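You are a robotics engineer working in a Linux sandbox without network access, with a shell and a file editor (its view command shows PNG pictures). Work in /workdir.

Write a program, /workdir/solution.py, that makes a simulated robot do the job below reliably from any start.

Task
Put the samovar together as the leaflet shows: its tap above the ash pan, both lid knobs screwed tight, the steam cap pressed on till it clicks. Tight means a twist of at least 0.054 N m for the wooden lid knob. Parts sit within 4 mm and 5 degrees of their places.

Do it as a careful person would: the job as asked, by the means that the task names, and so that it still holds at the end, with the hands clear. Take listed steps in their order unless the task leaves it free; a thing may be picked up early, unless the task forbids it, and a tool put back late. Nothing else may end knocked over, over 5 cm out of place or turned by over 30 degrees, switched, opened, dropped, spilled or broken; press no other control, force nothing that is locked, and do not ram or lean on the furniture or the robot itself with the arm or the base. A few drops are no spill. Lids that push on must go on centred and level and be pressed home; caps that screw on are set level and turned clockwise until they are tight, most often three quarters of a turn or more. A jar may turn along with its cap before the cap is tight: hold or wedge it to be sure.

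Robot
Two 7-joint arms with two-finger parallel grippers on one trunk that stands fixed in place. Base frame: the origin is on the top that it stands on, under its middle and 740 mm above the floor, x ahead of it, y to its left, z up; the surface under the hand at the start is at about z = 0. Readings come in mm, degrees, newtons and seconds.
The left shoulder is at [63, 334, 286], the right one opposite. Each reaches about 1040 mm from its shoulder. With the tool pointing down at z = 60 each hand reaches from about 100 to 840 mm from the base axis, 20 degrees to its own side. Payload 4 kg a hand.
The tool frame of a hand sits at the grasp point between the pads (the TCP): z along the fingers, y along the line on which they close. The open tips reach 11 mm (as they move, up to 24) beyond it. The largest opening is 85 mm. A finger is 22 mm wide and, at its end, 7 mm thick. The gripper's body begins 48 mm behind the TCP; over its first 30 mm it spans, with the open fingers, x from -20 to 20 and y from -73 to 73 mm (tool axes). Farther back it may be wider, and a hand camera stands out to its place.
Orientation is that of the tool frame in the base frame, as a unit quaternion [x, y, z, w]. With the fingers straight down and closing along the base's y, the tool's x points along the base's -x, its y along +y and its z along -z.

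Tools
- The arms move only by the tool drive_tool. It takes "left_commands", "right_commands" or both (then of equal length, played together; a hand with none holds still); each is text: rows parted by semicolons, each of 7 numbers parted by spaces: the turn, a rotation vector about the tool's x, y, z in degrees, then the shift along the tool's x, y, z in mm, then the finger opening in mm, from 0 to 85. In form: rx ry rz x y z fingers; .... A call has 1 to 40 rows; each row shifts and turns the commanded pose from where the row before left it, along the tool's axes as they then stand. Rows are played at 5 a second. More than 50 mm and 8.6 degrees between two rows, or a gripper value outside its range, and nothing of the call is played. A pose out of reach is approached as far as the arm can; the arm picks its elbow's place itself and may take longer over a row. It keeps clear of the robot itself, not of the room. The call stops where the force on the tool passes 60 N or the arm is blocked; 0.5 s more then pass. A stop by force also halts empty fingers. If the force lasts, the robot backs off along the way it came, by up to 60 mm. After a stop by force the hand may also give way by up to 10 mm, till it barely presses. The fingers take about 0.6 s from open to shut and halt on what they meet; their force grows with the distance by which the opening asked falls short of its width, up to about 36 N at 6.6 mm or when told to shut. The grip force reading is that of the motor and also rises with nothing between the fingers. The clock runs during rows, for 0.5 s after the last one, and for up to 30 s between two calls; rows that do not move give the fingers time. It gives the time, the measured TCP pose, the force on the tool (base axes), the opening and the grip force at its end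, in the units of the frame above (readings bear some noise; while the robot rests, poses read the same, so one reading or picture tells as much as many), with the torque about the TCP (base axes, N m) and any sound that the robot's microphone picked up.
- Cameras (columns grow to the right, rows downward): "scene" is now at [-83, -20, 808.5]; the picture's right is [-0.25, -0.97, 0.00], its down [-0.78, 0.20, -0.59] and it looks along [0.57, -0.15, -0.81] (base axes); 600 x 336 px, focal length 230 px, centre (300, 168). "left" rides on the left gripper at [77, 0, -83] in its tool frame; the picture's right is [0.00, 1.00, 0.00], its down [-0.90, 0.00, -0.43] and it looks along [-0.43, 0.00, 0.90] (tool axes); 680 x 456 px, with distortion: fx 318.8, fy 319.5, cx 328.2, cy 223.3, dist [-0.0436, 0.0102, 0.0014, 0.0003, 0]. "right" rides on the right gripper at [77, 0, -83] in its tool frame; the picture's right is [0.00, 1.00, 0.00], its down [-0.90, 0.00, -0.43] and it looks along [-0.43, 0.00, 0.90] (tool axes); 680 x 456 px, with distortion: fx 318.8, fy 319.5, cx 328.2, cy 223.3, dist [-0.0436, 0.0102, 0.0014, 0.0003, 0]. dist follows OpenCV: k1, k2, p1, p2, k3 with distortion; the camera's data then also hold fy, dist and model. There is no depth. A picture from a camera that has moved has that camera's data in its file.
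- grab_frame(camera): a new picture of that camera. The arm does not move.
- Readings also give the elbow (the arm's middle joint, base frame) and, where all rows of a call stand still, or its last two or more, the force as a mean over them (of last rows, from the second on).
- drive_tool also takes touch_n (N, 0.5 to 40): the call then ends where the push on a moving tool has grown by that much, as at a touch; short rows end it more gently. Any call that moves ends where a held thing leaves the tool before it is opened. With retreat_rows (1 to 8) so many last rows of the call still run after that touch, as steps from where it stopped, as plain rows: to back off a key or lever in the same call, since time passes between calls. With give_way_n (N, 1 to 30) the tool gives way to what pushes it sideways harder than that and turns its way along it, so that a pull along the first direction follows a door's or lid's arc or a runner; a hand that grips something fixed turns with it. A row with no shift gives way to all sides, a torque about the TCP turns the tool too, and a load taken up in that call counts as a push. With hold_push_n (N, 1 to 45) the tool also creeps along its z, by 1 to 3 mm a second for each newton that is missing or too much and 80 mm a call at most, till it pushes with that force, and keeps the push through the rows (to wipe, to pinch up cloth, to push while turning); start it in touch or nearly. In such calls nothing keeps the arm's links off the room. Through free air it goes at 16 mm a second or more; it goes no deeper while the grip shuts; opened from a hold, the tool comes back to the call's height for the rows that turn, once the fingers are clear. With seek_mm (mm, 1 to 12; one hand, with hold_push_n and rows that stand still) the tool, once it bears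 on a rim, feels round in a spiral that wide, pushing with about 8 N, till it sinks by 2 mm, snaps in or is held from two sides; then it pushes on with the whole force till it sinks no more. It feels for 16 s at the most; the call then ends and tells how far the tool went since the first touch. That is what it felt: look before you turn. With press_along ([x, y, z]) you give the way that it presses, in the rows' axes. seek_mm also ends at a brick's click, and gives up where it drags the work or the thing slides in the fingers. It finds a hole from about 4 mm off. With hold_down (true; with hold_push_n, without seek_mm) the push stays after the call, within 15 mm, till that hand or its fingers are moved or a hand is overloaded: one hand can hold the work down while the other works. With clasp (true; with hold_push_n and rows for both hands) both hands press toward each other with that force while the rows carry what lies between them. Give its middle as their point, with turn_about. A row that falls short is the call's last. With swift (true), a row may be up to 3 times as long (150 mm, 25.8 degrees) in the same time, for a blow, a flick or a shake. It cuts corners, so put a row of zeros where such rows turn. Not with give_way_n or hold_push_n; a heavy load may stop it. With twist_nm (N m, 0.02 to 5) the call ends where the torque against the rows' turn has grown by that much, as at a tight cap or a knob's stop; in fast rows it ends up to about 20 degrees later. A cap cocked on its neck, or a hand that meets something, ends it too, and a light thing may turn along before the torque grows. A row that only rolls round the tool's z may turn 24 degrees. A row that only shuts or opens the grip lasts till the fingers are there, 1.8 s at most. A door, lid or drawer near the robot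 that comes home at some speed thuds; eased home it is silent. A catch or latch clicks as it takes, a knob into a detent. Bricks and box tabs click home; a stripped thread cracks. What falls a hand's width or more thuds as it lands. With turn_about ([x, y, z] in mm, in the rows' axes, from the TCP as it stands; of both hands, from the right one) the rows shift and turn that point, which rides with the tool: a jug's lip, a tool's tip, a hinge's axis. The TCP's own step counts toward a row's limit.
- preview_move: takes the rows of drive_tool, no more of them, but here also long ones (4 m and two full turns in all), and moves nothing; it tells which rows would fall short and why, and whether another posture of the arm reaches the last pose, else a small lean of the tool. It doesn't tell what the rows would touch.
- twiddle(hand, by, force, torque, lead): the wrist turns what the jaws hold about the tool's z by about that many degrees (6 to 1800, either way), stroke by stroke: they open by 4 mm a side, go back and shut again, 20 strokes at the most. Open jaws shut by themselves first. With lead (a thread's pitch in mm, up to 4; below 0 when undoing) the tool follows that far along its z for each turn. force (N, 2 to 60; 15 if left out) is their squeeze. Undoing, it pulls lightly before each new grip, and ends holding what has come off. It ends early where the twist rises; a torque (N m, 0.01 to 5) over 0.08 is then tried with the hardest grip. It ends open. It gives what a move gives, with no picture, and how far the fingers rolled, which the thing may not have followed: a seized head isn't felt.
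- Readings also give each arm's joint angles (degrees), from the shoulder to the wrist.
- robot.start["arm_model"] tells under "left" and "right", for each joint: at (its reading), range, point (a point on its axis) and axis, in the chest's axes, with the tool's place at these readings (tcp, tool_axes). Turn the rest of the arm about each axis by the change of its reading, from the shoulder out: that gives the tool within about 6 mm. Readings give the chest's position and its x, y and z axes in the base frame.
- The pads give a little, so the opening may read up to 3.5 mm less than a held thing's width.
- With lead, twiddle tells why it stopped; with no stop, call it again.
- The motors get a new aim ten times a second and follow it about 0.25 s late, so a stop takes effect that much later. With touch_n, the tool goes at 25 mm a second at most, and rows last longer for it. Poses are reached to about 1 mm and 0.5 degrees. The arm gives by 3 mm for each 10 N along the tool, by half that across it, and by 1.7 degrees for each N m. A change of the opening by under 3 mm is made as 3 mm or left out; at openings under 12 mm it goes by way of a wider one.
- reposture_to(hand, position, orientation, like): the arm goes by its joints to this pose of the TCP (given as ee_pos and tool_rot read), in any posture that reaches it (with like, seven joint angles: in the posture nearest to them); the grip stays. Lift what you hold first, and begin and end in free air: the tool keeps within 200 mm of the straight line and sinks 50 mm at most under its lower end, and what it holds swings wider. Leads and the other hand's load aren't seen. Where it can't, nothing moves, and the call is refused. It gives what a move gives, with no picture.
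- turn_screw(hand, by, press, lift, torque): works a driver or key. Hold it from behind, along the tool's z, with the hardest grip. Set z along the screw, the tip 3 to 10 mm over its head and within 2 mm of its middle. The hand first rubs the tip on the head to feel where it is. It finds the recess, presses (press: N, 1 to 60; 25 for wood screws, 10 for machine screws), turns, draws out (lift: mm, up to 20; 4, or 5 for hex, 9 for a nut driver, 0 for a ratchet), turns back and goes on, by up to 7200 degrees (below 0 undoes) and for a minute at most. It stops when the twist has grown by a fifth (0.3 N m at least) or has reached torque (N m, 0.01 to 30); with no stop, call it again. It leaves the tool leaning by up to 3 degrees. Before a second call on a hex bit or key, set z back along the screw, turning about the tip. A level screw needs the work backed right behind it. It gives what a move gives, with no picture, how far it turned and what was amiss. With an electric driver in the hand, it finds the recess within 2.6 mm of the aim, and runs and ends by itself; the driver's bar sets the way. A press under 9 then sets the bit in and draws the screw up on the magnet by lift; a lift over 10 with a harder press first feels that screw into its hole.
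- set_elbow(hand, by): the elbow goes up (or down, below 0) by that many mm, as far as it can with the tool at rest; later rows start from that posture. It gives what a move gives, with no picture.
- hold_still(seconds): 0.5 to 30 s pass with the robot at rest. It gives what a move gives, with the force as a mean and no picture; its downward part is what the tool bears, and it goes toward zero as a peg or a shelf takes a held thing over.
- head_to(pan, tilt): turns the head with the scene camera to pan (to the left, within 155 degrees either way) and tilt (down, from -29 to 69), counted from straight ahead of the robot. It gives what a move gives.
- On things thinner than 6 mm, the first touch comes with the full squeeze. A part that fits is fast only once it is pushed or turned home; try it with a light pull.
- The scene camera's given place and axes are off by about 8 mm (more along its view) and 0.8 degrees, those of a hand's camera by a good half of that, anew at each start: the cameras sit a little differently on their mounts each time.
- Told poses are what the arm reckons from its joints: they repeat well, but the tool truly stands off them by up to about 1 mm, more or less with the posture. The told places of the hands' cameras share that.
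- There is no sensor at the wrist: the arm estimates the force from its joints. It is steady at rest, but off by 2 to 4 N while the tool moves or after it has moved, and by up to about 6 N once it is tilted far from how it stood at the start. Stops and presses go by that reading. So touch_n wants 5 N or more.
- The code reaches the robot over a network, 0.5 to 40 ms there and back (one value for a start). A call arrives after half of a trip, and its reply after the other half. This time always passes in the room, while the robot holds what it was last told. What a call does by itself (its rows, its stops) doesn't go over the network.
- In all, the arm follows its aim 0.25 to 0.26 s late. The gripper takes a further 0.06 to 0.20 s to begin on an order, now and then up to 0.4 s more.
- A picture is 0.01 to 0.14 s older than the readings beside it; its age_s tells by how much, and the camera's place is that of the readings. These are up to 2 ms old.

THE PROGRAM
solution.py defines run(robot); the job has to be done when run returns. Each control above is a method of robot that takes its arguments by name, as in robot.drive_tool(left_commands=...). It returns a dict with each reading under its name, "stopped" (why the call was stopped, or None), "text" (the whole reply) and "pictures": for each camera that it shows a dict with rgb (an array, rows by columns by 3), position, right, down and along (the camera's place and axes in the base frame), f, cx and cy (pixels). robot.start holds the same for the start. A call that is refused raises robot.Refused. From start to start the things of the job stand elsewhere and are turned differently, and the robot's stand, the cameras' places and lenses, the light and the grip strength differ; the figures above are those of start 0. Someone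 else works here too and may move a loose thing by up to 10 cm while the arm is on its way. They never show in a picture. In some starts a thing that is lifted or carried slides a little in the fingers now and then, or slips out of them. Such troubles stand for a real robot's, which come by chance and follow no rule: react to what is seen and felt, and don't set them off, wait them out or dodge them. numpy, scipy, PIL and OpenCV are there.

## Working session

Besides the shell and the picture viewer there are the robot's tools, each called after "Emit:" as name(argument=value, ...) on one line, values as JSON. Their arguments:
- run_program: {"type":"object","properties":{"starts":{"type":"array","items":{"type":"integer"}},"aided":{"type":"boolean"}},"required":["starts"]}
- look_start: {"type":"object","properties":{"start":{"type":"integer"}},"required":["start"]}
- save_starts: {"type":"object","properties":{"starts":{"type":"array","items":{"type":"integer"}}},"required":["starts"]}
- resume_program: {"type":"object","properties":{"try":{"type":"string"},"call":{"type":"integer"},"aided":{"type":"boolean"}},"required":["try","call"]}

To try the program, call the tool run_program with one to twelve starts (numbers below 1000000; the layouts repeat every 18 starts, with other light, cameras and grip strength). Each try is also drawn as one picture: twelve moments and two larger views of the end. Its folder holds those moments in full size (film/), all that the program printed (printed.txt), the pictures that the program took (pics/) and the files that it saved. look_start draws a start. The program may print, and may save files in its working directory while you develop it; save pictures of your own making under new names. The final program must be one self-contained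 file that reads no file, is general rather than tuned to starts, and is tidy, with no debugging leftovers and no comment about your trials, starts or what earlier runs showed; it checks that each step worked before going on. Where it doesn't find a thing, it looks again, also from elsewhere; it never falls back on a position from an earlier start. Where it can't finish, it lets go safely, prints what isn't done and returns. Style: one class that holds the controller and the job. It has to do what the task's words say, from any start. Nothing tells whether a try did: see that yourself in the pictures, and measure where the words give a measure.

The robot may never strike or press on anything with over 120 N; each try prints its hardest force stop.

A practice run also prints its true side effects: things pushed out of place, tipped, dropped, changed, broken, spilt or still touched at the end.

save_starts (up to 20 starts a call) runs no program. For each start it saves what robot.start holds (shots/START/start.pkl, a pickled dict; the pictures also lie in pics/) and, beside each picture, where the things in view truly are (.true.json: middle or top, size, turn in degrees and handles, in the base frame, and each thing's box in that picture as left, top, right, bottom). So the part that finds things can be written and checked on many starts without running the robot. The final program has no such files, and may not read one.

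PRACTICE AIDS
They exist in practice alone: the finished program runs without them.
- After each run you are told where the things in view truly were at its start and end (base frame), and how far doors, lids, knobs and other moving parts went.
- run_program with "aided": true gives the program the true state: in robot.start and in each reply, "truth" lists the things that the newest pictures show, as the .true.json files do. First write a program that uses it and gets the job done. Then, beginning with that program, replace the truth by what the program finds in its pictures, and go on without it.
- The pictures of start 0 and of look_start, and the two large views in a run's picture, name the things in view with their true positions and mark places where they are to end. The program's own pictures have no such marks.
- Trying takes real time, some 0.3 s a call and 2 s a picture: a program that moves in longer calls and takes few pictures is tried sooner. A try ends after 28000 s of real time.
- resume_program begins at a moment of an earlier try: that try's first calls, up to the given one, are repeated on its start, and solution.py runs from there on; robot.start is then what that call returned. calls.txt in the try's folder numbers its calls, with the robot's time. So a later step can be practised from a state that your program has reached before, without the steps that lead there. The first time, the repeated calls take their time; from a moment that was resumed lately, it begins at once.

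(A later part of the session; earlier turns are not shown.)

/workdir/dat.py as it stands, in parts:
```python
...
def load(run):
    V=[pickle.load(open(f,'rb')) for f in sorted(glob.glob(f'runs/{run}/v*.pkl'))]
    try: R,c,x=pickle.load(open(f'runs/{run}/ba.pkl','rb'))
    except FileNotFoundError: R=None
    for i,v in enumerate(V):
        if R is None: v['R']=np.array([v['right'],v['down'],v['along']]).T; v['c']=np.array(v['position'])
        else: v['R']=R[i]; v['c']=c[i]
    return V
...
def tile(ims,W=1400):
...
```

View /workdir/pics/a.png

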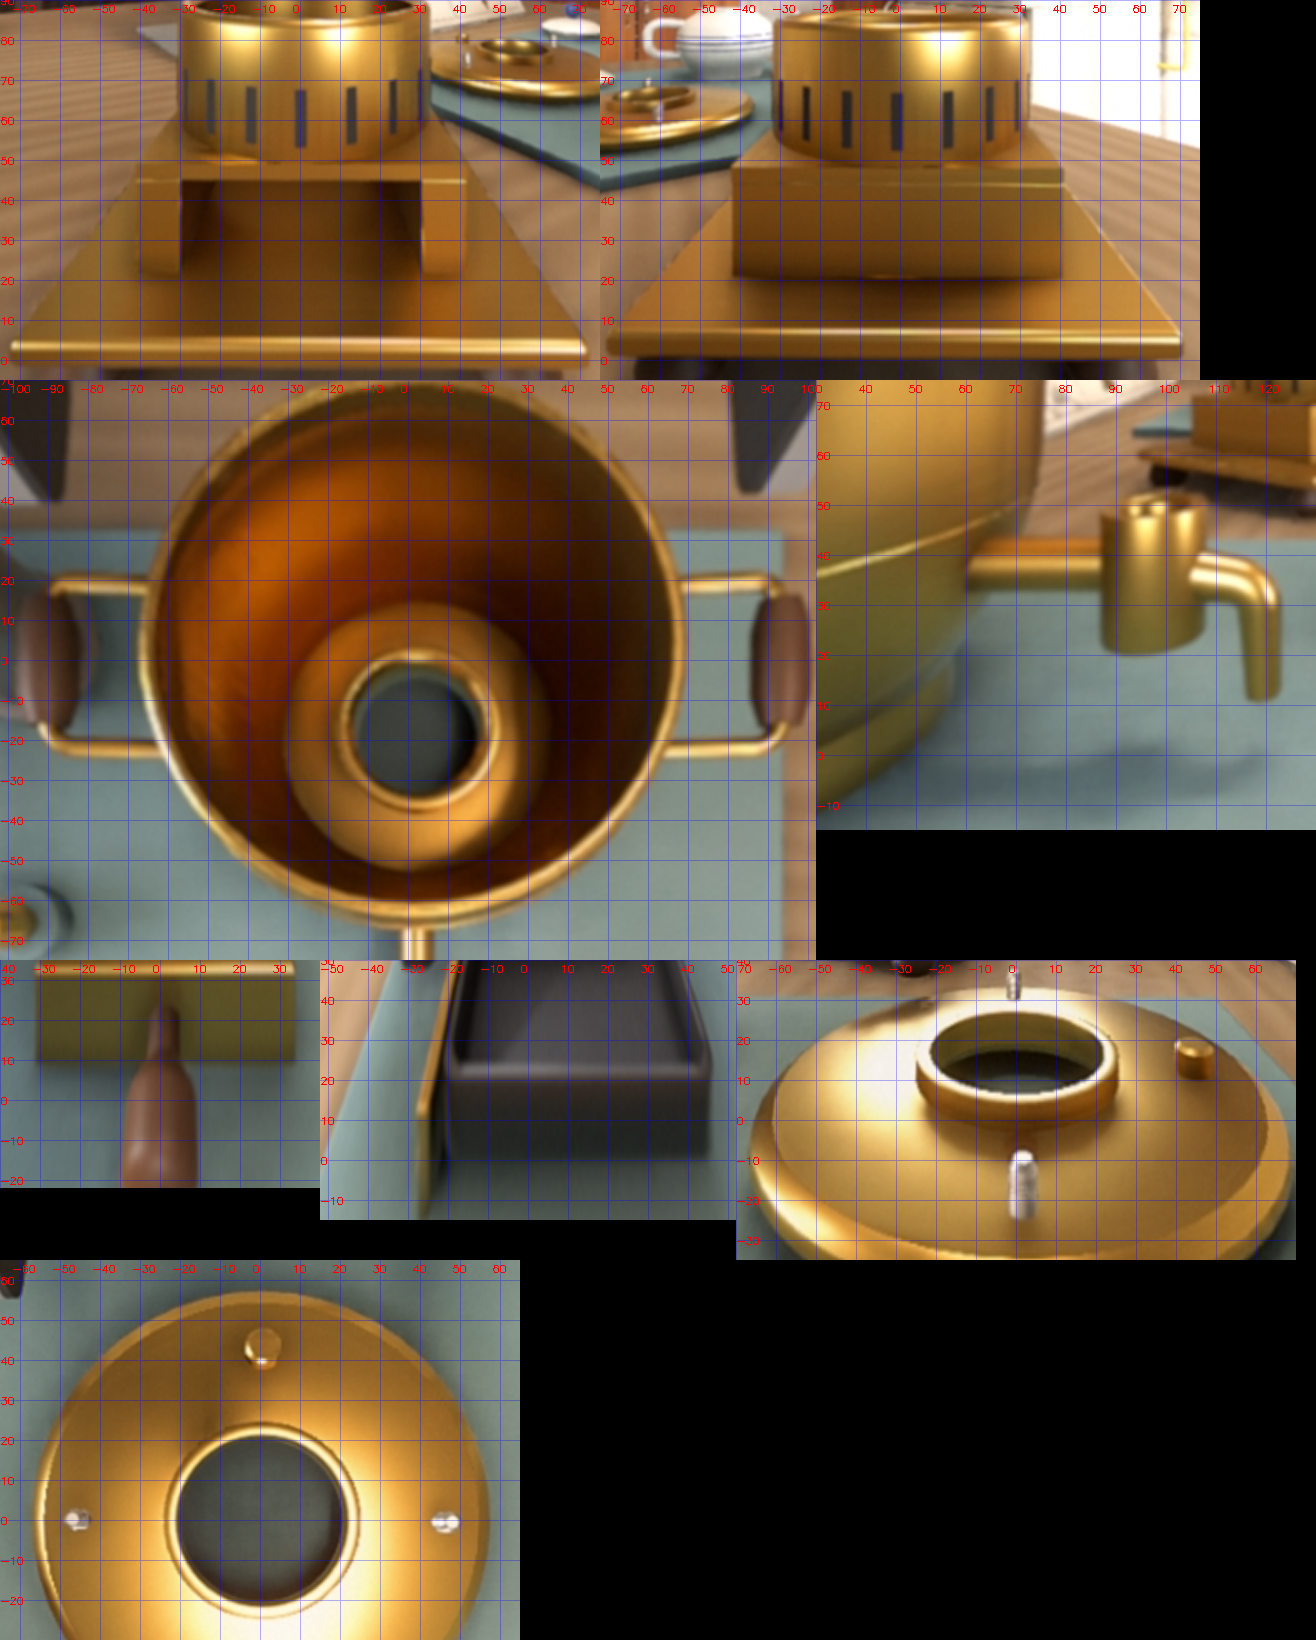

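```bash
mkdir -p /workdir/src; cd /workdir; cat > src/a_geom.py <<'EOF'
"""Assemble the samovar: find each part by its 3-D edge model, carry it, seat it, check it."""
from types import SimpleNamespace as Record

import cv2
import numpy as np
from scipy.spatial.transform import Rotation

UP = np.array([0.0, 0.0, 1.0])


# ---------------------------------------------------------------- poses (4 x 4, mm and degrees)

def unit(v):
    return v / np.maximum(np.linalg.norm(v, axis=-1, keepdims=True), 1e-9)


def wrap(angle, period=360):
    return (angle + period / 2) % period - period / 2


def frame(at=(0, 0, 0), turn=(0, 0, 0)):
    """The pose at a point, turned by a rotation vector."""
    pose = np.eye(4)
    pose[:3, :3] = Rotation.from_rotvec(np.radians(turn)).as_matrix()
    pose[:3, 3] = at
    return pose


def upright(at, yaw):
    return frame(at, (0, 0, yaw))


def inverse(pose):
    return np.linalg.inv(pose)


def carry(pose, points):
    return np.asarray(points, float) @ pose[:3, :3].T + pose[:3, 3]


def turn_of(pose):
    return Rotation.from_matrix(pose[:3, :3]).as_rotvec(degrees=True)


def yaw_of(pose):
    return np.degrees(np.arctan2(pose[1, 0] - pose[0, 1], pose[0, 0] + pose[1, 1]))


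def tilt_of(pose):
    return np.degrees(np.arccos(np.clip(pose[2, 2], -1, 1)))


def moved(pose, shift=(0, 0, 0), turn=(0, 0, 0)):
    """The pose shifted along, and turned in place about, the axes of the outer frame."""
    out = frame(turn=turn) @ pose
    out[:3, 3] = pose[:3, 3] + shift
    return out


def raised(pose, height):
    return moved(pose, UP * height)


def aimed(at, axis):
    """A pose at a point whose z runs along the axis."""
    axis = unit(np.asarray(axis, float))
    hinge = np.cross(UP, axis)
    angle = np.degrees(np.arctan2(np.linalg.norm(hinge), axis[2]))
    return frame(at, unit(hinge + [1e-7, 0, 0]) * angle)


# ---------------------------------------------------------------- shapes
# A shape lists samples of its edges (point, tangent, the normals of the two faces that meet there,
# and how plainly the edge shows when it is no outline) and can tell which points lie inside it.

def spaced(a, b, step=2.0):
    count = max(1, int(round(np.linalg.norm(b - a) / step)))
    return a + (b - a) * ((np.arange(count) + 0.5) / count)[:, None]


def edge_rows(points, tangent, first, second, crease):
    rows = np.empty((len(points), 13))
    rows[:, 0:3], rows[:, 3:6], rows[:, 6:9], rows[:, 9:12], rows[:, 12] = points, tangent, first, second, crease
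    return rows


def area_test(outline):
    """A test for points lying within a plane outline."""
    low = outline.min(0) - 1
    size = ((outline.max(0) + 1 - low) * 4).astype(int)
    mask = np.zeros(size[::-1] + 1, np.uint8)
    cv2.fillPoly(mask, [np.round((outline - low) * 4).astype(np.int32)], 1)
    return lambda u, v: mask[np.clip(np.round((v - low[1]) * 4), 0, size[1]).astype(int),
                             np.clip(np.round((u - low[0]) * 4), 0, size[0]).astype(int)] > 0


def placed(rows, inside, pose):
    rows = rows.copy()
    rows[:, :12] = (rows[:, :12].reshape(-1, 3) @ pose[:3, :3].T).reshape(-1, 12)
    rows[:, :3] += pose[:3, 3]
    back = inverse(pose)
    return Record(rows=rows, inside=lambda points: inside(carry(back, points)))


def lathe(profile, at=(0, 0, 0), axis=UP, crease=0.3):
    """A turned shape; the profile is a closed line of (radius, height), up the outside and down the inside."""
    profile = np.array(profile, float)
    following = np.roll(profile, -1, axis=0)
    ways = unit(following - profile)
    count = 8 * int(np.clip(profile[:, 0].max() / 3, 3, 16))
    angles = np.arange(count) * 2 * np.pi / count

    def around(radial, height, offset=0.0):
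        return np.c_[radial * np.cos(angles + offset), radial * np.sin(angles + offset), np.full(count, height)]

    rows, half = [], np.pi / count
    for start, end, way, before in zip(profile, following, ways, np.roll(ways, 1, axis=0)):
        normal, earlier = (way[1], -way[0]), (before[1], -before[0])
        if start[0] > 0:
            rows.append(edge_rows(around(*start), around(1, 0, np.pi / 2), around(*earlier), around(*normal),
                                  crease * (way @ before < 0.8)))
        if abs(way[1]) > 0.2 and start[0] + end[0] > 0:
            rows += [edge_rows(around(*point), around(*way), around(*normal, -half), around(*normal, half), 0)
                     for point in spaced(start, end)]
    within = area_test(profile)
    return placed(np.vstack(rows), lambda p: within(np.hypot(p[:, 0], p[:, 1]), p[:, 2]), aimed(at, axis))


def prism(outline, low, high, pose=np.eye(4), crease=0.3):
    """An anticlockwise outline in x and y, drawn out from one height to another."""
    outline = np.array(outline, float)
    corners = np.c_[outline, np.zeros(len(outline))]
    following = np.roll(corners, -1, axis=0)
    normals = np.cross(unit(following - corners), UP)
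    rows = []
    for start, end, normal, earlier in zip(corners, following, normals, np.roll(normals, 1, axis=0)):
        rows.append(edge_rows(spaced(start + UP * low, start + UP * high), UP, earlier, normal, crease))
        for height, face in ((low, -UP), (high, UP)):
            rows.append(edge_rows(spaced(start, end) + UP * height, unit(end - start), normal, face, crease))
    within = area_test(outline)
    return placed(np.vstack(rows), lambda p: within(p[:, 0], p[:, 1]) & (p[:, 2] >= low) & (p[:, 2] <= high), pose)


def block(xs, ys, zs, crease=0.3):
    (left, right), (front, back) = sorted(xs), sorted(ys)
    return prism([(left, front), (right, front), (right, back), (left, back)], *zs, crease=crease)


def rod(*knots):
    """A bent round bar through knots of (x, y, z, radius)."""
    knots, pieces = np.array(knots, float), []
    for a, b in zip(knots, knots[1:]):
        length = np.linalg.norm(b[:3] - a[:3])
        piece = lathe([(0, 0), (a[3], 0), (b[3], length), (0, length)], a[:3], b[:3] - a[:3], crease=0)
        piece.rows = piece.rows[np.abs(piece.rows[:, 3:6] @ unit(b[:3] - a[:3])) > 0.5]
        pieces.append(piece)
    return pieces


def solid(shapes):
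    """Shapes joined into one body, with a grid of the millimetre cubes that it fills."""
    rows = np.vstack([shape.rows for shape in shapes])
    low = np.floor(rows[:, :3].min(0)) - 2
    filled = np.zeros((rows[:, :3].max(0) - low + 4).astype(int), bool)
    for shape in shapes:
        a = np.maximum((shape.rows[:, :3].min(0) - low - 1).astype(int), 1)
        b = np.minimum((shape.rows[:, :3].max(0) - low + 2).astype(int), np.array(filled.shape) - 1)
        for level in range(a[2], b[2]):
            cells = np.mgrid[a[0]:b[0], a[1]:b[1], level:level + 1].reshape(3, -1).T
            filled[a[0]:b[0], a[1]:b[1], level] |= shape.inside(cells + low + 0.5).reshape((b - a)[:2])
    return Record(rows=rows, low=low, filled=filled)


def blocked(body, pose, points, eye):
    """Which of the points the body hides from the eye."""
    back = inverse(pose)
    start = carry(back, points) - body.low
    way = unit(carry(back, eye) - body.low - start) + 1e-9
    size = np.array(body.filled.shape)
    a, b = -start / way, (size - start) / way
    enter = np.maximum(np.minimum(a, b).max(1), 0)
    leave = np.minimum(np.maximum(a, b).min(1), np.linalg.norm(points - eye, axis=1))
    hidden = leave > enter
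    if hidden.any():
        steps = np.arange(0, (leave - enter)[hidden].max(), 1.0)
        along = np.minimum(enter[hidden, None] + steps, leave[hidden, None]).astype(np.float32)
        cells = [np.clip(start[hidden, i, None] + along * way[hidden, i, None], 0, size[i] - 1).astype(np.int16)
                 for i in range(3)]
        hidden[hidden] = body.filled[tuple(cells)].any(1)
    return hidden
EOF
cat > src/c_vision.py <<'EOF'


# ---------------------------------------------------------------- pictures

def make_view(picture, mount=np.eye(4)):
    """A picture with its lens, its camera's pose and its colour gradients."""
    told = np.eye(4)
    u, _, vt = np.linalg.svd(np.array([picture['right'], picture['down'], picture['along']]).T)
    told[:3, :3], told[:3, 3] = u @ vt, picture['position']
    rgb = np.ascontiguousarray(picture['rgb'])
    lab = cv2.cvtColor(cv2.GaussianBlur(rgb.astype(np.float32) / 255, (0, 0), 0.8), cv2.COLOR_RGB2Lab)
    lab *= np.float32([1.0, 1.5, 1.5])
    return Record(rgb=rgb, told=told, pose=told @ mount, dist=np.array(picture.get('dist', np.zeros(5)), float),
                  focal=np.array([picture['f'], picture.get('fy', picture['f'])]),
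                  centre=np.array([picture['cx'], picture['cy']]) - PIXEL_SHIFT, size=np.array(rgb.shape[1::-1]),
                  du=cv2.Sobel(lab, -1, 1, 0, scale=1 / 8), dv=cv2.Sobel(lab, -1, 0, 1, scale=1 / 8), screens=[])


def project(view, points):
    local = (points - view.pose[:3, 3]) @ view.pose[:3, :3]
    depth = np.maximum(local[..., 2], 1e-3)
    x, y = np.clip(local[..., 0] / depth, -2, 2), np.clip(local[..., 1] / depth, -2, 2)
    k1, k2, p1, p2, _ = view.dist
    r2 = x * x + y * y
    grow = 1 + r2 * (k1 + k2 * r2)
    bent = [x * grow + 2 * p1 * x * y + p2 * (r2 + 2 * x * x), y * grow + 2 * p2 * x * y + p1 * (r2 + 2 * y * y)]
    return np.stack(bent, -1) * view.focal + view.centre


def in_picture(view, pixels, margin=4):
    return ((pixels > margin) & (pixels < view.size - 1 - margin)).all(-1)


def sample(image, pixels):
    grid = pixels.astype(np.float32).reshape(len(pixels), -1, 2)
    values = cv2.remap(image, grid, None, cv2.INTER_LINEAR, borderMode=cv2.BORDER_REPLICATE)
    return values.reshape(pixels.shape[:-1] + image.shape[2:])


def shown_edges(view, body, pose, others=()):
    """Indices and weights of the body's edge samples that the view shows, about 3 pixels apart."""
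    rows, eye = body.rows, view.pose[:3, 3]
    sight = carry(inverse(pose), eye) - rows[:, :3]
    first, second = (sight * rows[:, 6:9]).sum(1) > 0, (sight * rows[:, 9:12]).sum(1) > 0
    weight = np.where(first != second, 1.0, rows[:, 12] * first)
    index = np.flatnonzero(weight)
    pixels = project(view, carry(pose, rows[index, :3]))
    index = index[in_picture(view, pixels)]
    clear = carry(pose, rows[index, :3] + 1.3 * unit(rows[index, 6:9] + rows[index, 9:12]))
    for other, place in [*view.screens, (body, pose), *others]:
        if len(index):
            keep = ~blocked(other, place, clear, eye)
            index, clear = index[keep], clear[keep]
    index = index[np.argsort(-weight[index], kind='stable')]
    cells = (project(view, carry(pose, rows[index, :3])) // 2.5).astype(int) @ [1, 1000]
    index = index[np.unique(cells, return_index=True)[1]]
    return index, weight[index]


def edge_pixels(view, rows, pose):
    """Edge samples as points in the room, as pixels, and as normals in the picture."""
    points = carry(pose, rows[:, :3])
    pixels = project(view, points)
    tangent = unit(project(view, points + 0.1 * rows[:, 3:6] @ pose[:3, :3].T) - pixels)
    return points, pixels, tangent[:, ::-1] * [1, -1]


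def edge_strength(view, pixels, normals):
    """How strongly the picture changes across, rather than along, the given edges."""
    du, dv = sample(view.du, pixels), sample(view.dv, pixels)
    nu, nv = normals[..., :1], normals[..., 1:]
    across, along = np.linalg.norm(du * nu + dv * nv, axis=-1), np.linalg.norm(du * nv - dv * nu, axis=-1)
    return np.maximum(across - along, 0)


def match_edges(view, pixels, normals, scale):
    """For each edge sample, the offset along its normal to the likeliest edge in the picture, and its worth."""
    offsets = np.arange(-np.ceil(2.5 * scale + 1), np.ceil(2.5 * scale + 1) + 0.1, 0.5)
    strength = edge_strength(view, pixels[:, None] + offsets[:, None] * normals[:, None], normals[:, None])
    left, middle, right = strength[:, :-2], strength[:, 1:-1], strength[:, 2:]
    worth = middle ** 2 / (middle ** 2 + 9) * ((middle >= left) & (middle > right))
    best = (worth * middle ** 0.3 * np.exp(-0.5 * (offsets[1:-1] / (1.3 * scale)) ** 2)).argmax(1)
    at = np.arange(len(best)), best
    fine = 0.25 * (left[at] - right[at]) / np.minimum(left[at] - 2 * middle[at] + right[at], -1e-6)
    return offsets[1:-1][best] + np.clip(fine, -0.25, 0.25), worth[at]


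def pixel_slopes(view, points, normals):
    """How far each point's pixel moves along its normal for a millimetre along each base axis."""
    pixels = project(view, points)
    return np.stack([((project(view, points + step) - pixels) * normals).sum(1) for step in np.eye(3) * 0.1], 1) * 10
EOF
cat > models_dev.py <<'EOF'
def foot(v):
    b=v(41.0); o=v(30.5); zt=v(21.0); zb=v(16.0); zo=v(45.0); zr=v(49.0); r=v(42.5); ri=v(39.5); zl=v(64.0); rl=v(31.0); pl=v(62.0); top=v(84.0); fb=v(50.0)
    S=[block((-pl,pl),(-pl,pl),(zb,zt)), block((o,b),(-b,b),(zt,zo)), block((-o,-b),(-b,b),(zt,zo)), block((-o,o),(30,b),(zt,zo),0), block((-b,b),(-b,b),(zo,zr)),
       lathe([(rl,zr),(r,zr),(r,top),(ri,top),(ri,zl),(rl,zl)])]
    S+=[lathe([(0,0),(5,0),(9,5),(9,11),(6,16),(0,16)],(x*fb,y*fb,0),crease=0) for x in(-1,1) for y in(-1,1)]
    return S
def pan(v):
    w=v(29.3); h=v(22.5); back=v(47.0); f=v(-23.0); f2=v(-26.0); fw=v(35.0); fh=v(26.0); t=v(2.5); kz=v(13.0); kr=v(8.5); sr=v(4.0)
    return [block((-w,w),(f,back),(0,2)),block((w-t,w),(f,back),(0,h)),block((t-w,-w),(f,back),(0,h)),block((-w,w),(back-t,back),(0,h)),block((-w,w),(f,f+t),(0,h)),
        block((-fw,fw),(f2,f),(0,fh)), lathe([(0,0),(sr,0),(sr,v(5.0)),(kr,v(9.0)),(kr,v(17.0)),(v(5.5),v(21.0)),(0,21)],(0,f2,kz),(0,-1,0),0)]
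def grate(v):
    r=v(36.5); h=v(4.0); s=v(4.0); k=v(7.0); t=v(27.0)
    return [lathe([(0,0),(r,0),(r,h),(s,h),(s,v(12.0)),(k,v(14.0)),(k,v(25.5)),(v(5.5),t),(0,t)])]
def boiler(v):
    top=v(125.0); sk=v(46.0); ri=v(58.0); cz=v(25.0); ci=v(21.5); co=v(24.5); fz=v(17.0)
    S=[lathe([(v(37.0),0),(38.5,0),(38.5,1),(sk,1),(sk,v(14.0)),(v(53.0),25),(v(59.5),40),(v(63.0),60),(v(63.8),80),(v(62.8),100),(v(60.5),top),(ri,top),(60.5,100),(61,70),(57,42),(v(44.0),fz),(co,fz),(co,cz),(ci,cz),(ci,12),(37,12)])]
    hz=v(98.0); hy=v(20.0); hx=v(88.0); hr=v(2.7); gr=v(7.0); hz2=v(100.0); gl=v(16.0); gm=v(9.0); ge=v(5.5)
    for s in(-1,1):
        for y in(-hy,hy): S+=rod((s*57,y,hz,hr),(s*(hx-5),y,hz2,hr),(s*hx,y*.8,hz2,hr))
        S+=[lathe([(0,-gl),(ge,-gl),(gr,-gm),(gr,gm),(ge,gl),(0,gl)],(s*hx,0,hz2),(0,1,0),0)]
    ty=v(-97.0); tz=v(38.5); tr=v(4.8); sr=v(10.0); st=v(50.0); sb=v(24.0); si=v(6.5); sy=v(-119.0); nr=v(4.2)
    S+=rod((0,-57,tz,tr),(0,ty+9,tz,tr))+[lathe([(0,sb),(sr,sb),(sr,st),(si,st),(si,28),(0,28)],(0,ty,0))]
    S+=rod((0,ty-9,v(37.0),nr),(0,v(-115.0),v(35.5),nr),(0,sy,v(29.0),nr),(0,sy,v(12.0),v(3.4)))
    return S
def plug(v):
    t=v(2.5); a=v(14.0); b=v(10.0); z0=v(29.0); c=v(5.0); z1=v(38.0); z2=v(48.0); z3=v(54.0); s=v(5.8); f=v(8.5); n=v(4.0); f0=v(20.0); f1=v(23.0)
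    return [lathe([(0,0),(s,0),(s,f0),(f,f0),(f,f1),(n,f1),(n,z0),(0,z0)]), prism([(c,z0),(a,z1),(b,z2),(0,z3),(-b,z2),(-a,z1),(-c,z0)],-t,t,frame(turn=(90,0,0)))]
def pipe(v):
    r=v(20.5); i=v(18.0); f=v(26.0); a=v(8.0); b=v(12.0); t=v(150.0)
    return [lathe([(i,0),(r,0),(r,a),(f,a),(f,b),(r,b),(r,t),(i,t)])]
def lid(v):
    r=v(62.0); i=v(22.0); c=v(25.5); t=v(20.0); z0=v(5.0); sx=v(48.0); sr=v(2.5); st=v(22.0); vy=v(46.0); vr=v(4.5); vt=v(18.0)
    return [lathe([(55,0),(56.5,0),(56.5,z0),(r,z0),(r,v(8.0)),(v(58.0),v(10.5)),(c,v(14.0)),(c,t),(i,t),(i,v(10.0)),(55,5)]),
      *[lathe([(0,10),(sr,10),(sr,st),(0,st)],(s*sx,0,0)) for s in(-1,1)], lathe([(0,10),(vr,10),(vr,vt),(0,vt)],(0,vy,0))]
def knob(v):
    r=v(10.5); t=v(26.0)
    return [lathe([(0,0),(v(7.5),0),(r,v(9.0)),(r,v(21.0)),(v(6.5),t),(0,t)],crease=0)]
def cap(v):
    r=v(8.0); t=v(18.0)
    return [lathe([(0,0),(r,0),(r,v(12.5)),(v(2.5),t),(0,t)],crease=0)]
def crown(v):
    i=v(21.5); o=v(25.0); r=v(38.5); t=v(41.0); ri=v(35.5); l=v(34.0)
    return [lathe([(i,0),(o,0),(o,v(17.0)),(r,v(31.0)),(r,t),(ri,t),(ri,l),(v(28.0),l),(v(19.5),v(18.0)),(i,14)])]
def teapot(v):
    t=v(66.0); i=v(22.5); hr=v(4.2); f=v(31.0)
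    S=[lathe([(0,0),(f,0),(f,v(7.0)),(v(38.0),15),(v(42.5),25),(v(44.0),35),(v(42.0),45),(v(36.0),55),(v(27.0),v(62.5)),(v(26.0),t),(i,t),(i,60),(39,45),(39,22),(27,5),(0,5)],crease=.3)]
    S+=rod((36,0,v(53.0),hr),(v(60.0),0,v(54.0),hr),(v(68.0),0,v(47.0),hr),(v(69.0),0,v(33.0),hr),(v(62.0),0,v(25.0),hr),(40,0,v(23.0),hr))
    S+=rod((-41,0,v(26.0),v(7.0)),(v(-57.0),0,v(30.0),v(6.0)),(v(-62.0),0,v(40.0),v(5.0)),(v(-65.0),0,v(51.0),v(4.2)),(v(-73.0),0,v(60.0),v(3.8)))
    return S
def strainer(v):
    r=v(27.0); t=v(41.0); i=v(21.0); l=v(32.0)
    return [lathe([(0,0),(v(17.0),0),(v(20.5),v(5.0)),(v(21.5),l),(r,l),(r,t),(i,t),(19,28),(18,3),(0,3)])]
def potlid(v):
    r=v(26.0); f=v(20.0); l=v(6.0); k=v(7.0); t=v(30.0); s=v(4.0)
    return [lathe([(0,0),(f,0),(f,l),(r,l),(r,v(8.0)),(v(16.0),v(13.0)),(s,v(16.0)),(s,v(18.5)),(k,v(20.5)),(k,v(27.5)),(v(4.5),t),(0,t)],crease=0)]
EOF
cat > refine.py <<'EOF'
import re,sys,pickle
PIXEL_SHIFT=0.0
exec(open('src/a_geom.py').read()); exec(open('src/c_vision.py').read()); src=open('models_dev.py').read(); exec(src)
import dat
def tip(w): return 11+13*np.sqrt(max(0,1-(w/85.5)**2))
def hand_body(w):
    t=tip(w); S=[]
    for s in(-1,1):
        S+=[block((-13,13),(s*(w/2-2),s*(w/2+10)),(t-42,t+3)),block((-21,21),(s*max(w/2-22,0),s*(w/2+32)),(-75,t-38)),block((-13,13),(s*w/2,s*(w/2+22)),(t-42,t-20))]
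    return solid(S)
class Vals:
    def __init__(s,d=None): s.k=0; s.d=d; s.vals=[]
    def __call__(s,x):
        x=x+(s.d[s.k] if s.d is not None else 0); s.k+=1; s.vals.append(x); return x
D=dat.load('007_start0'); R_,c_,x_=pickle.load(open('runs/007_start0/ba.pkl','rb'))
HB=hand_body(85); VW={}
for i,d in enumerate(D):
    if d['tag']=='jaw': continue
    v=make_view(d); v.hand=d['hand']; v.base=np.eye(4); v.base[:3,:3]=d['R']; v.base[:3,3]=d['c']; v.pose=v.base.copy()
    v.screens=[(HB,frame(d['p'],Rotation.from_quat(d['q']).as_rotvec(degrees=True)))]; VW[i]=v
try: POS,MT=pickle.load(open('pos.pkl','rb'))
except FileNotFoundError:
    POS={'foot':[506,-165,0,58],'pan':[610,-351,8,89],'grate':[609,-456,8,0],'boiler':[419.5,-427.5,8,89],'plug':[485,-569,8,89],'pipe':[388,-564,8,0],'lid':[445,39,8,90],'knob':[650,-13,8,0],'knob2':[650,42,8,0],'cap':[651,97,8,0],'crown':[575,13,8,0],'teapot':[519,193,8,180],'strainer':[646,172,8,0],'potlid':[400,194,8,0]}
    POS={k:np.array(v,float) for k,v in POS.items()}; MT={'left':np.zeros(6),'right':np.zeros(6)}
def fn(n): return globals()[n.rstrip('2')]
def P(n): return upright(POS[n][:3],POS[n][3])
def setm():
    for v in VW.values(): v.pose=v.base@frame(MT[v.hand][:3],MT[v.hand][3:])
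setm()
def overlay(n,i,B,k=None,W=340):
    v=VW[i]; idx,w=shown_edges(v,B[n],P(n),[(B[m],P(m)) for m in B if m!=n]); _,px,nm=edge_pixels(v,B[n].rows[idx],P(n))
    lo=px.min(0)-8; hi=px.max(0)+8; k=W/(hi-lo).max()
    M=np.array([[-k,0,hi[0]*k],[0,-k,hi[1]*k]]); im=cv2.warpAffine(v.rgb[...,::-1].copy(),M,tuple(((hi-lo)*k).astype(int).tolist()),flags=cv2.INTER_CUBIC)
    for p,ww in zip((hi-px)*k,w): cv2.circle(im,tuple(np.round(p*8).astype(int).tolist()),8,(255,0,255) if ww==1 else (255,255,0),-1,cv2.LINE_AA,3)
    cv2.putText(im,str(i),(2,12),0,.4,(0,0,255)); return im
def bodies(): return {n:solid(fn(n)(Vals())) for n in POS}
if __name__=='__main__':
  names=list(POS); kinds=[n for n in names if n!='knob2']
  for rnd,scale in enumerate([float(a) for a in sys.argv[1:]]):
    B=bodies(); off={}; N=12
    for n in names: off['p'+n]=N; N+=3
    base={}; dP={}
    for n in kinds:
        a=Vals(); r0=np.vstack([s.rows for s in fn(n)(a)]); base[n]=np.array(a.vals); off[n]=N; N+=a.k; L=[]
        for j in range(a.k):
            for e in (1e-3,-1e-3):
                r1=np.vstack([s.rows for s in fn(n)(Vals(np.eye(a.k)[j]*e))])
                if len(r1)==len(r0): L.append((r1-r0)[:,:3]/e); break
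            else: L.append(np.zeros((len(r0),3)))
        dP[n]=np.stack(L,-1)
    H=np.zeros((N,N)); g=np.zeros(N); st={}
    for n in names:
        kd=n.rstrip('2'); T=P(n); E=[]
        for i,v in VW.items():
            if np.linalg.norm(v.pose[:3,3]-T[:3,3])>(400 if n in('boiler','pipe','foot') else 300): continue
            idx,w=shown_edges(v,B[n],T,[(B[m],P(m)) for m in B if m!=n])
            if len(idx)<15: continue
            X,px,nm=edge_pixels(v,B[n].rows[idx],T); r,wo=match_edges(v,px,nm,scale); G=pixel_slopes(v,X,nm)
            J=np.zeros((len(idx),N)); o=0 if v.hand=='left' else 6
            Gc=G@v.pose[:3,:3]; Y=(X-v.pose[:3,3])@v.pose[:3,:3]
            J[:,o:o+3]=-Gc; J[:,o+3:o+6]=-np.radians(np.cross(Y,Gc))
            o=off['p'+n]; J[:,o:o+2]=G[:,:2]; J[:,o+2]=np.radians(np.cross(X-T[:3,3],G)[:,2])
            J[:,off[kd]:off[kd]+len(base[kd])]=np.einsum('ni,nik->nk',G@T[:3,:3],dP[kd][idx])
            ww=w*wo/(1+(r/scale)**2); H+=J.T@(J*ww[:,None]); g+=J.T@(ww*r); E+=list(abs(r[(w==1)&(wo>.3)]))
        st[n]=round(float(np.median(E)),2)
    damp=np.full(N,8.0); damp[:12]=[20,20,20,300,300,300]*2
    for n in names:
        if n not in('foot','pan','boiler','plug','lid','teapot'): damp[off['p'+n]+2]=1e9
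    x=np.linalg.solve(H+np.diag(damp),g)
    MT['left']+=x[:6]; MT['right']+=x[6:12]; setm()
    for n in names: POS[n][[0,1,3]]+=x[off['p'+n]:off['p'+n]+3]
    for n in kinds:
        new=iter(base[n]+x[off[n]:off[n]+len(base[n])]); m=re.search(r'def %s\(v\):.*?(?=\ndef |\Z)'%n,src,re.S)
        src=src[:m.start()]+re.sub(r'\bv\((-?[\d.]+)\)',lambda _: 'v(%.2f)'%next(new),m.group(0))+src[m.end():]
    exec(src); print(scale,st,flush=True)
  open('models_dev.py','w').write(src); pickle.dump((POS,MT),open('pos.pkl','wb')); print(MT); print({k:v.round(1).tolist() for k,v in POS.items()})
EOF
cp models_dev.py models_init.py; time python3 refine.py 3 2 2 1.5 1 1 1; cat > ov.py <<'EOF'
import sys; A=sys.argv[1:]; sys.argv=sys.argv[:1]
from refine import *
B=bodies(); ims=[]
for a in A:
    n,l=a.split(':'); ims+=[overlay(n,int(i),B) for i in l.split(',')]
cv2.imwrite('pics/a.png',dat.tile(ims))
EOF
python3 ov.py foot:0,3,1,2 boiler:7,11,12,13 pan:4,5 grate:6,13 plug:17,18 pipe:19,22,21
```

```text
3.0 {'foot': 2.02, 'pan': 2.04, 'grate': 0.92, 'boiler': 1.68, 'plug': 1.57, 'pipe': 1.16, 'lid': 1.8, 'knob': 0.99, 'knob2': 1.52, 'cap': 1.77, 'crown': 1.72, 'teapot': 1.93, 'strainer': 1.82, 'potlid': 1.24}
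2.0 {'foot': 1.16, 'pan': 0.85, 'grate': 0.58, 'boiler': 0.88, 'plug': 0.66, 'pipe': 0.64, 'lid': 0.85, 'knob': 0.48, 'knob2': 0.41, 'cap': 0.5, 'crown': 1.08, 'teapot': 1.21, 'strainer': 0.69, 'potlid': 0.42}
2.0 {'foot': 0.86, 'pan': 0.79, 'grate': 0.5, 'boiler': 0.72, 'plug': 0.53, 'pipe': 0.6, 'lid': 0.61, 'knob': 0.44, 'knob2': 0.43, 'cap': 0.44, 'crown': 0.7, 'teapot': 1.06, 'strainer': 0.44, 'potlid': 0.33}
1.5 {'foot': 0.71, 'pan': 0.79, 'grate': 0.5, 'boiler': 0.66, 'plug': 0.56, 'pipe': 0.58, 'lid': 0.57, 'knob': 0.45, 'knob2': 0.42, 'cap': 0.44, 'crown': 0.59, 'teapot': 0.93, 'strainer': 0.43, 'potlid': 0.29}
1.0 {'foot': 0.63, 'pan': 0.77, 'grate': 0.49, 'boiler': 0.61, 'plug': 0.53, 'pipe': 0.57, 'lid': 0.54, 'knob': 0.43, 'knob2': 0.42, 'cap': 0.41, 'crown': 0.55, 'teapot': 0.83, 'strainer': 0.44, 'potlid': 0.3}
1.0 {'foot': 0.61, 'pan': 0.71, 'grate': 0.49, 'boiler': 0.59, 'plug': 0.52, 'pipe': 0.56, 'lid': 0.51, 'knob': 0.42, 'knob2': 0.42, 'cap': 0.42, 'crown': 0.56, 'teapot': 0.76, 'strainer': 0.44, 'potlid': 0.29}
1.0 {'foot': 0.6, 'pan': 0.71, 'grate': 0.47, 'boiler': 0.57, 'plug': 0.51, 'pipe': 0.54, 'lid': 0.48, 'knob': 0.42, 'knob2': 0.42, 'cap': 0.42, 'crown': 0.55, 'teapot': 0.7, 'strainer': 0.44, 'potlid': 0.29}
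{'left': array([-0.04, -0.08, -0.1 , -0.02,  0.02, -0.06]), 'right': array([ 0.21,  0.15, -0.27, -0.02,  0.04,  0.02])}
{'foot': [505.2, -164.1, 0.0, 57.6], 'pan': [610.2, -350.1, 8.0, 88.7], 'grate': [608.9, -455.6, 8.0, -0.0], 'boiler': [421.3, -427.2, 8.0, 89.0], 'plug': [484.1, -568.2, 8.0, 89.1], 'pipe': [387.1, -563.9, 8.0, -0.0], 'lid': [445.1, 39.9, 8.0, 89.7], 'knob': [649.8, -11.5, 8.0, 0.0], 'knob2': [650.2, 43.4, 8.0, -0.0], 'cap': [650.5, 98.3, 8.0, 0.0], 'crown': [575.1, 14.1, 8.0, -0.0], 'teapot': [520.8, 194.3, 8.0, 179.8], 'strainer': [646.0, 173.5, 8.0, 0.0], 'potlid': [400.0, 195.1, 8.0, -0.0]}
real	0m23.686s
user	0m38.480s
sys	0m0.613s
```

View /workdir/pics/a.png

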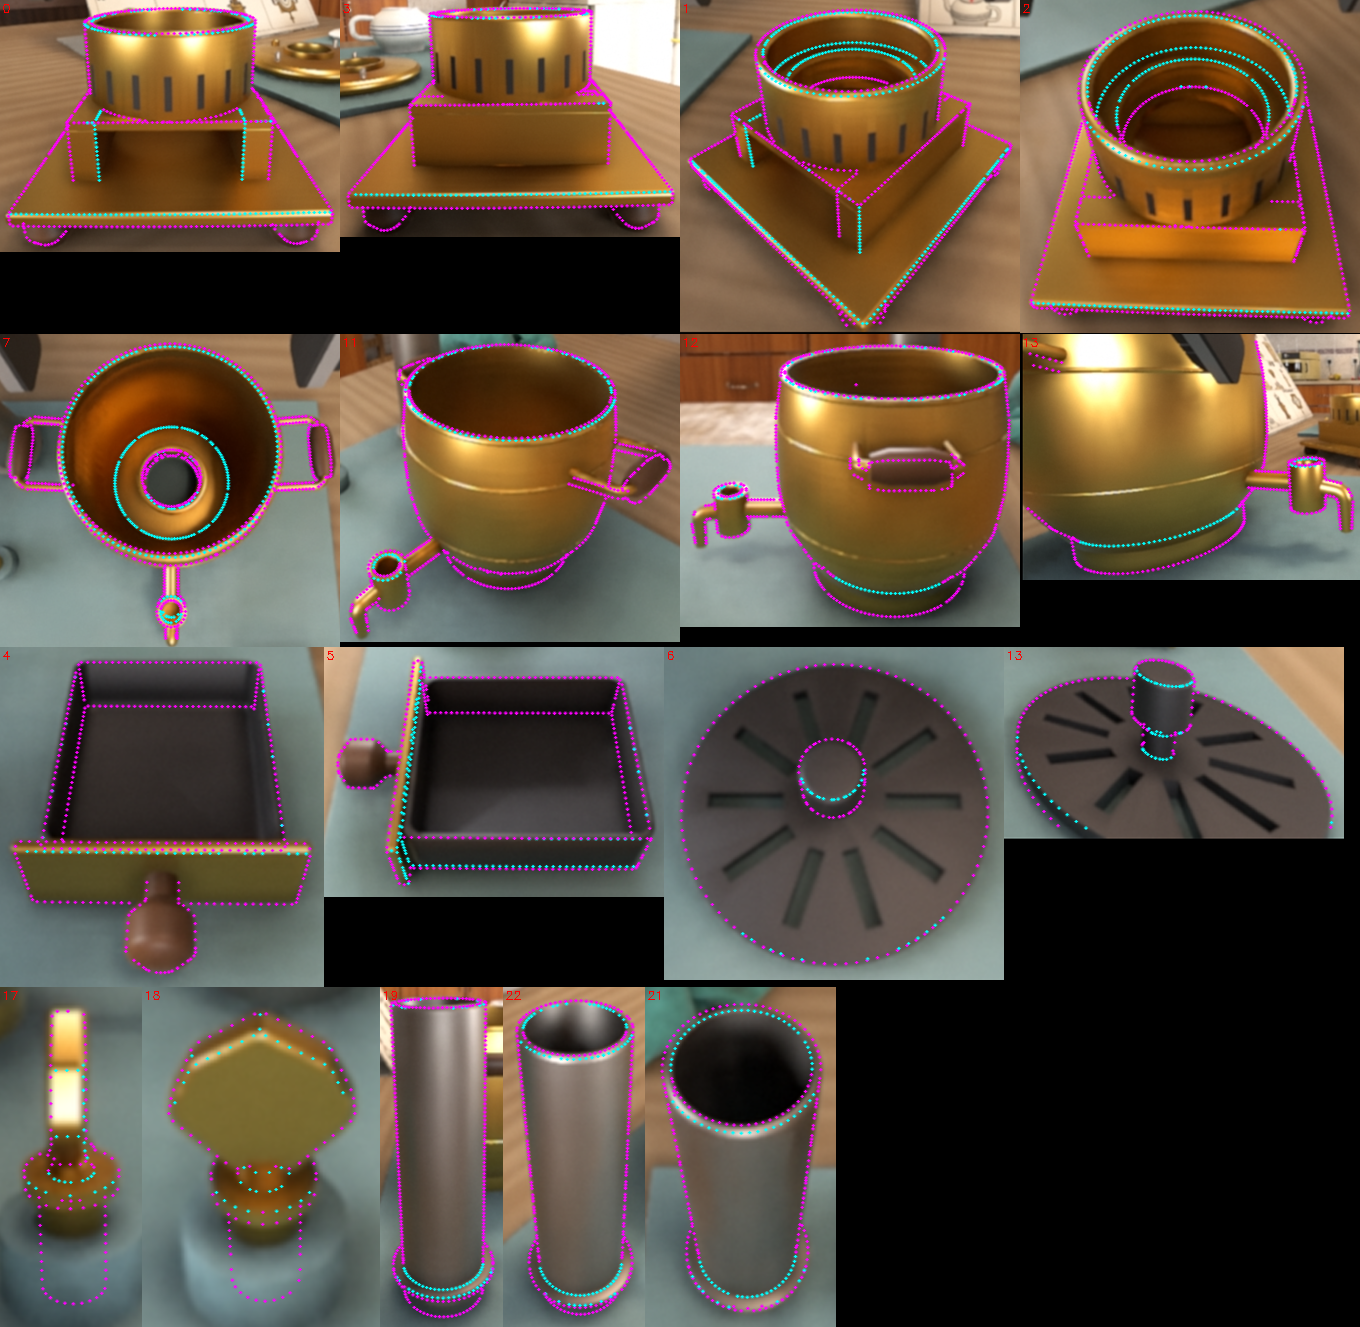

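```bash
cd /workdir; python3 - <<'EOF'
s=open('src/a_geom.py').read()
s=s.replace('''    rows = np.vstack([shape.rows for shape in shapes])
    low = np.floor(rows[:, :3].min(0)) - 2
    filled = np.zeros((rows[:, :3].max(0) - low + 4).astype(int), bool)
''','''    rows = np.vstack([shape.rows for shape in shapes])
    owner = np.repeat(np.arange(len(shapes)), [len(shape.rows) for shape in shapes])
    beside = 0.7 * (rows[:, 6:9] - rows[:, 9:12])
    seam = np.any([(owner != number) & (shape.inside(rows[:, :3] + beside) | shape.inside(rows[:, :3] - beside))
                   for number, shape in enumerate(shapes)], axis=0)
    low = np.floor(rows[:, :3].min(0)) - 2
    filled = np.zeros((rows[:, :3].max(0) - low + 4).astype(int), bool)
''').replace("return Record(rows=rows, low=low, filled=filled)","return Record(rows=rows, seam=seam, low=low, filled=filled)")
open('src/a_geom.py','w').write(s)
s=open('src/c_vision.py').read()
s=s.replace("rows[:, 12] * first)\n","rows[:, 12] * first) * ~body.seam\n")
open('src/c_vision.py','w').write(s)
import re
s=open('models_dev.py').read()
s=re.sub(r'hz2=v\([\d.]+\)','hz2=v(103.0)',s)
open('models_dev.py','w').write(s)
EOF
python3 refine.py 2 1.5 1 1 1 .8 .8 | tail -3; cat models_dev.py; python3 ov.py lid:33,35,36,37 crown:38,39,41 knob2:44 cap:47 strainer:50,51 potlid:57 teapot:52,53,54,55
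```

```text
0.8 {'foot': 0.64, 'pan': 0.59, 'grate': 0.42, 'boiler': 0.51, 'plug': 0.44, 'pipe': 0.43, 'lid': 0.45, 'knob': 0.42, 'knob2': 0.41, 'cap': 0.4, 'crown': 0.53, 'teapot': 0.53, 'strainer': 0.45, 'potlid': 0.29}
{'left': array([-0.11, -0.06, -0.09, -0.02,  0.04, -0.06]), 'right': array([ 0.35,  0.53, -0.28,  0.01,  0.01,  0.03])}
{'foot': [505.2, -164.0, 0.0, 57.6], 'pan': [610.3, -350.2, 8.0, 88.7], 'grate': [608.8, -455.6, 8.0, -0.0], 'boiler': [421.4, -427.2, 8.0, 89.0], 'plug': [484.0, -568.2, 8.0, 89.1], 'pipe': [387.0, -563.8, 8.0, 0.0], 'lid': [445.1, 39.9, 8.0, 89.7], 'knob': [649.8, -11.5, 8.0, 0.0], 'knob2': [650.1, 43.4, 8.0, -0.0], 'cap': [650.5, 98.3, 8.0, 0.0], 'crown': [575.1, 14.1, 8.0, -0.0], 'teapot': [521.1, 194.2, 8.0, 179.8], 'strainer': [646.0, 173.5, 8.0, 0.0], 'potlid': [400.0, 195.1, 8.0, -0.0]}
def foot(v):
    b=v(41.99); o=v(30.51); zt=v(19.69); zb=v(14.05); zo=v(48.13); zr=v(47.94); r=v(41.71); ri=v(38.45); zl=v(65.93); rl=v(30.06); pl=v(61.01); top=v(83.78); fb=v(51.42)
    S=[block((-pl,pl),(-pl,pl),(zb,zt)), block((o,b),(-b,b),(zt,zo)), block((-o,-b),(-b,b),(zt,zo)), block((-o,o),(30,b),(zt,zo),0), block((-b,b),(-b,b),(zo,zr)),
       lathe([(rl,zr),(r,zr),(r,top),(ri,top),(ri,zl),(rl,zl)])]
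    S+=[lathe([(0,0),(5,0),(9,5),(9,11),(6,16),(0,16)],(x*fb,y*fb,0),crease=0) for x in(-1,1) for y in(-1,1)]
    return S
def pan(v):
    w=v(29.18); h=v(21.89); back=v(45.71); f=v(-22.66); f2=v(-25.31); fw=v(34.36); fh=v(25.07); t=v(-0.14); kz=v(13.20); kr=v(7.77); sr=v(3.91)
    return [block((-w,w),(f,back),(0,2)),block((w-t,w),(f,back),(0,h)),block((t-w,-w),(f,back),(0,h)),block((-w,w),(back-t,back),(0,h)),block((-w,w),(f,f+t),(0,h)),
        block((-fw,fw),(f2,f),(0,fh)), lathe([(0,0),(sr,0),(sr,v(6.44)),(kr,v(10.43)),(kr,v(18.35)),(v(3.56),v(21.34)),(0,21)],(0,f2,kz),(0,-1,0),0)]
def grate(v):
    r=v(36.20); h=v(4.97); s=v(3.77); k=v(6.95); t=v(26.85)
    return [lathe([(0,0),(r,0),(r,h),(s,h),(s,v(11.19)),(k,v(14.43)),(k,v(25.83)),(v(6.54),t),(0,t)])]
def boiler(v):
    top=v(125.01); sk=v(45.94); ri=v(57.46); cz=v(29.41); ci=v(22.29); co=v(22.90); fz=v(17.16)
    S=[lathe([(v(37.00),0),(38.5,0),(38.5,1),(sk,1),(sk,v(16.08)),(v(53.96),25),(v(61.48),40),(v(64.45),60),(v(64.96),80),(v(64.13),100),(v(60.40),top),(ri,top),(60.5,100),(61,70),(57,42),(v(46.67),fz),(co,fz),(co,cz),(ci,cz),(ci,12),(37,12)])]
    hz=v(98.65); hy=v(20.42); hx=v(88.67); hr=v(1.81); gr=v(5.35); hz2=v(105.35); gl=v(15.02); gm=v(8.72); ge=v(5.24)
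    for s in(-1,1):
        for y in(-hy,hy): S+=rod((s*57,y,hz,hr),(s*(hx-5),y,hz2,hr),(s*hx,y*.8,hz2,hr))
        S+=[lathe([(0,-gl),(ge,-gl),(gr,-gm),(gr,gm),(ge,gl),(0,gl)],(s*hx,0,hz2),(0,1,0),0)]
    ty=v(-95.05); tz=v(38.39); tr=v(4.91); sr=v(9.63); st=v(50.16); sb=v(24.57); si=v(6.95); sy=v(-116.50); nr=v(4.05)
    S+=rod((0,-57,tz,tr),(0,ty+9,tz,tr))+[lathe([(0,sb),(sr,sb),(sr,st),(si,st),(si,28),(0,28)],(0,ty,0))]
    S+=rod((0,ty-9,v(36.69),nr),(0,v(-113.99),v(34.59),nr),(0,sy,v(29.51),nr),(0,sy,v(12.01),v(3.03)))
    return S
def plug(v):
    t=v(2.60); a=v(13.85); b=v(10.02); z0=v(27.81); c=v(4.82); z1=v(38.11); z2=v(47.62); z3=v(53.90); s=v(5.90); f=v(8.29); n=v(4.16); f0=v(21.31); f1=v(24.00)
    return [lathe([(0,0),(s,0),(s,f0),(f,f0),(f,f1),(n,f1),(n,z0),(0,z0)]), prism([(c,z0),(a,z1),(b,z2),(0,z3),(-b,z2),(-a,z1),(-c,z0)],-t,t,frame(turn=(90,0,0)))]
def pipe(v):
    r=v(20.83); i=v(18.46); f=v(26.00); a=v(16.15); b=v(16.65); t=v(149.70)
    return [lathe([(i,0),(r,0),(r,a),(f,a),(f,b),(r,b),(r,t),(i,t)])]
def lid(v):
    r=v(61.05); i=v(21.60); c=v(24.71); t=v(18.59); z0=v(6.23); sx=v(46.99); sr=v(2.56); st=v(20.48); vy=v(43.98); vr=v(4.68); vt=v(18.96)
    return [lathe([(55,0),(56.5,0),(56.5,z0),(r,z0),(r,v(9.09)),(v(56.93),v(12.72)),(c,v(12.25)),(c,t),(i,t),(i,v(9.03)),(55,5)]),
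      *[lathe([(0,10),(sr,10),(sr,st),(0,st)],(s*sx,0,0)) for s in(-1,1)], lathe([(0,10),(vr,10),(vr,vt),(0,vt)],(0,vy,0))]
def knob(v):
    r=v(10.37); t=v(25.48)
    return [lathe([(0,0),(v(7.19),0),(r,v(9.98)),(r,v(21.51)),(v(6.84),t),(0,t)],crease=0)]
def cap(v):
    r=v(7.84); t=v(17.01)
    return [lathe([(0,0),(r,0),(r,v(13.21)),(v(3.50),t),(0,t)],crease=0)]
def crown(v):
    i=v(22.70); o=v(24.49); r=v(38.21); t=v(40.60); ri=v(35.94); l=v(33.61)
    return [lathe([(i,0),(o,0),(o,v(14.42)),(r,v(31.12)),(r,t),(ri,t),(ri,l),(v(26.91),l),(v(18.45),v(13.88)),(i,14)])]
def teapot(v):
    t=v(65.43); i=v(24.07); hr=v(3.87); f=v(32.19)
    S=[lathe([(0,0),(f,0),(f,v(6.77)),(v(38.12),15),(v(41.37),25),(v(44.83),35),(v(43.51),45),(v(38.15),55),(v(24.11),v(62.88)),(v(23.75),t),(i,t),(i,60),(39,45),(39,22),(27,5),(0,5)],crease=.3)]
    S+=rod((36,0,v(51.86),hr),(v(60.91),0,v(54.46),hr),(v(69.15),0,v(47.25),hr),(v(68.65),0,v(32.49),hr),(v(62.76),0,v(25.32),hr),(40,0,v(21.17),hr))
    S+=rod((-41,0,v(25.86),v(7.66)),(v(-57.49),0,v(29.88),v(5.93)),(v(-60.39),0,v(40.06),v(5.23)),(v(-62.89),0,v(51.24),v(4.36)),(v(-72.84),0,v(60.21),v(3.77)))
    return S
def strainer(v):
    r=v(26.86); t=v(40.43); i=v(21.19); l=v(31.63)
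    return [lathe([(0,0),(v(18.49),0),(v(20.97),v(3.70)),(v(22.89),l),(r,l),(r,t),(i,t),(19,28),(18,3),(0,3)])]
def potlid(v):
    r=v(25.99); f=v(18.28); l=v(6.34); k=v(6.61); t=v(29.31); s=v(6.20)
    return [lathe([(0,0),(f,0),(f,l),(r,l),(r,v(7.55)),(v(18.85),v(12.42)),(s,v(16.31)),(s,v(18.37)),(k,v(21.70)),(k,v(26.72)),(v(3.69),t),(0,t)],crease=0)]
```

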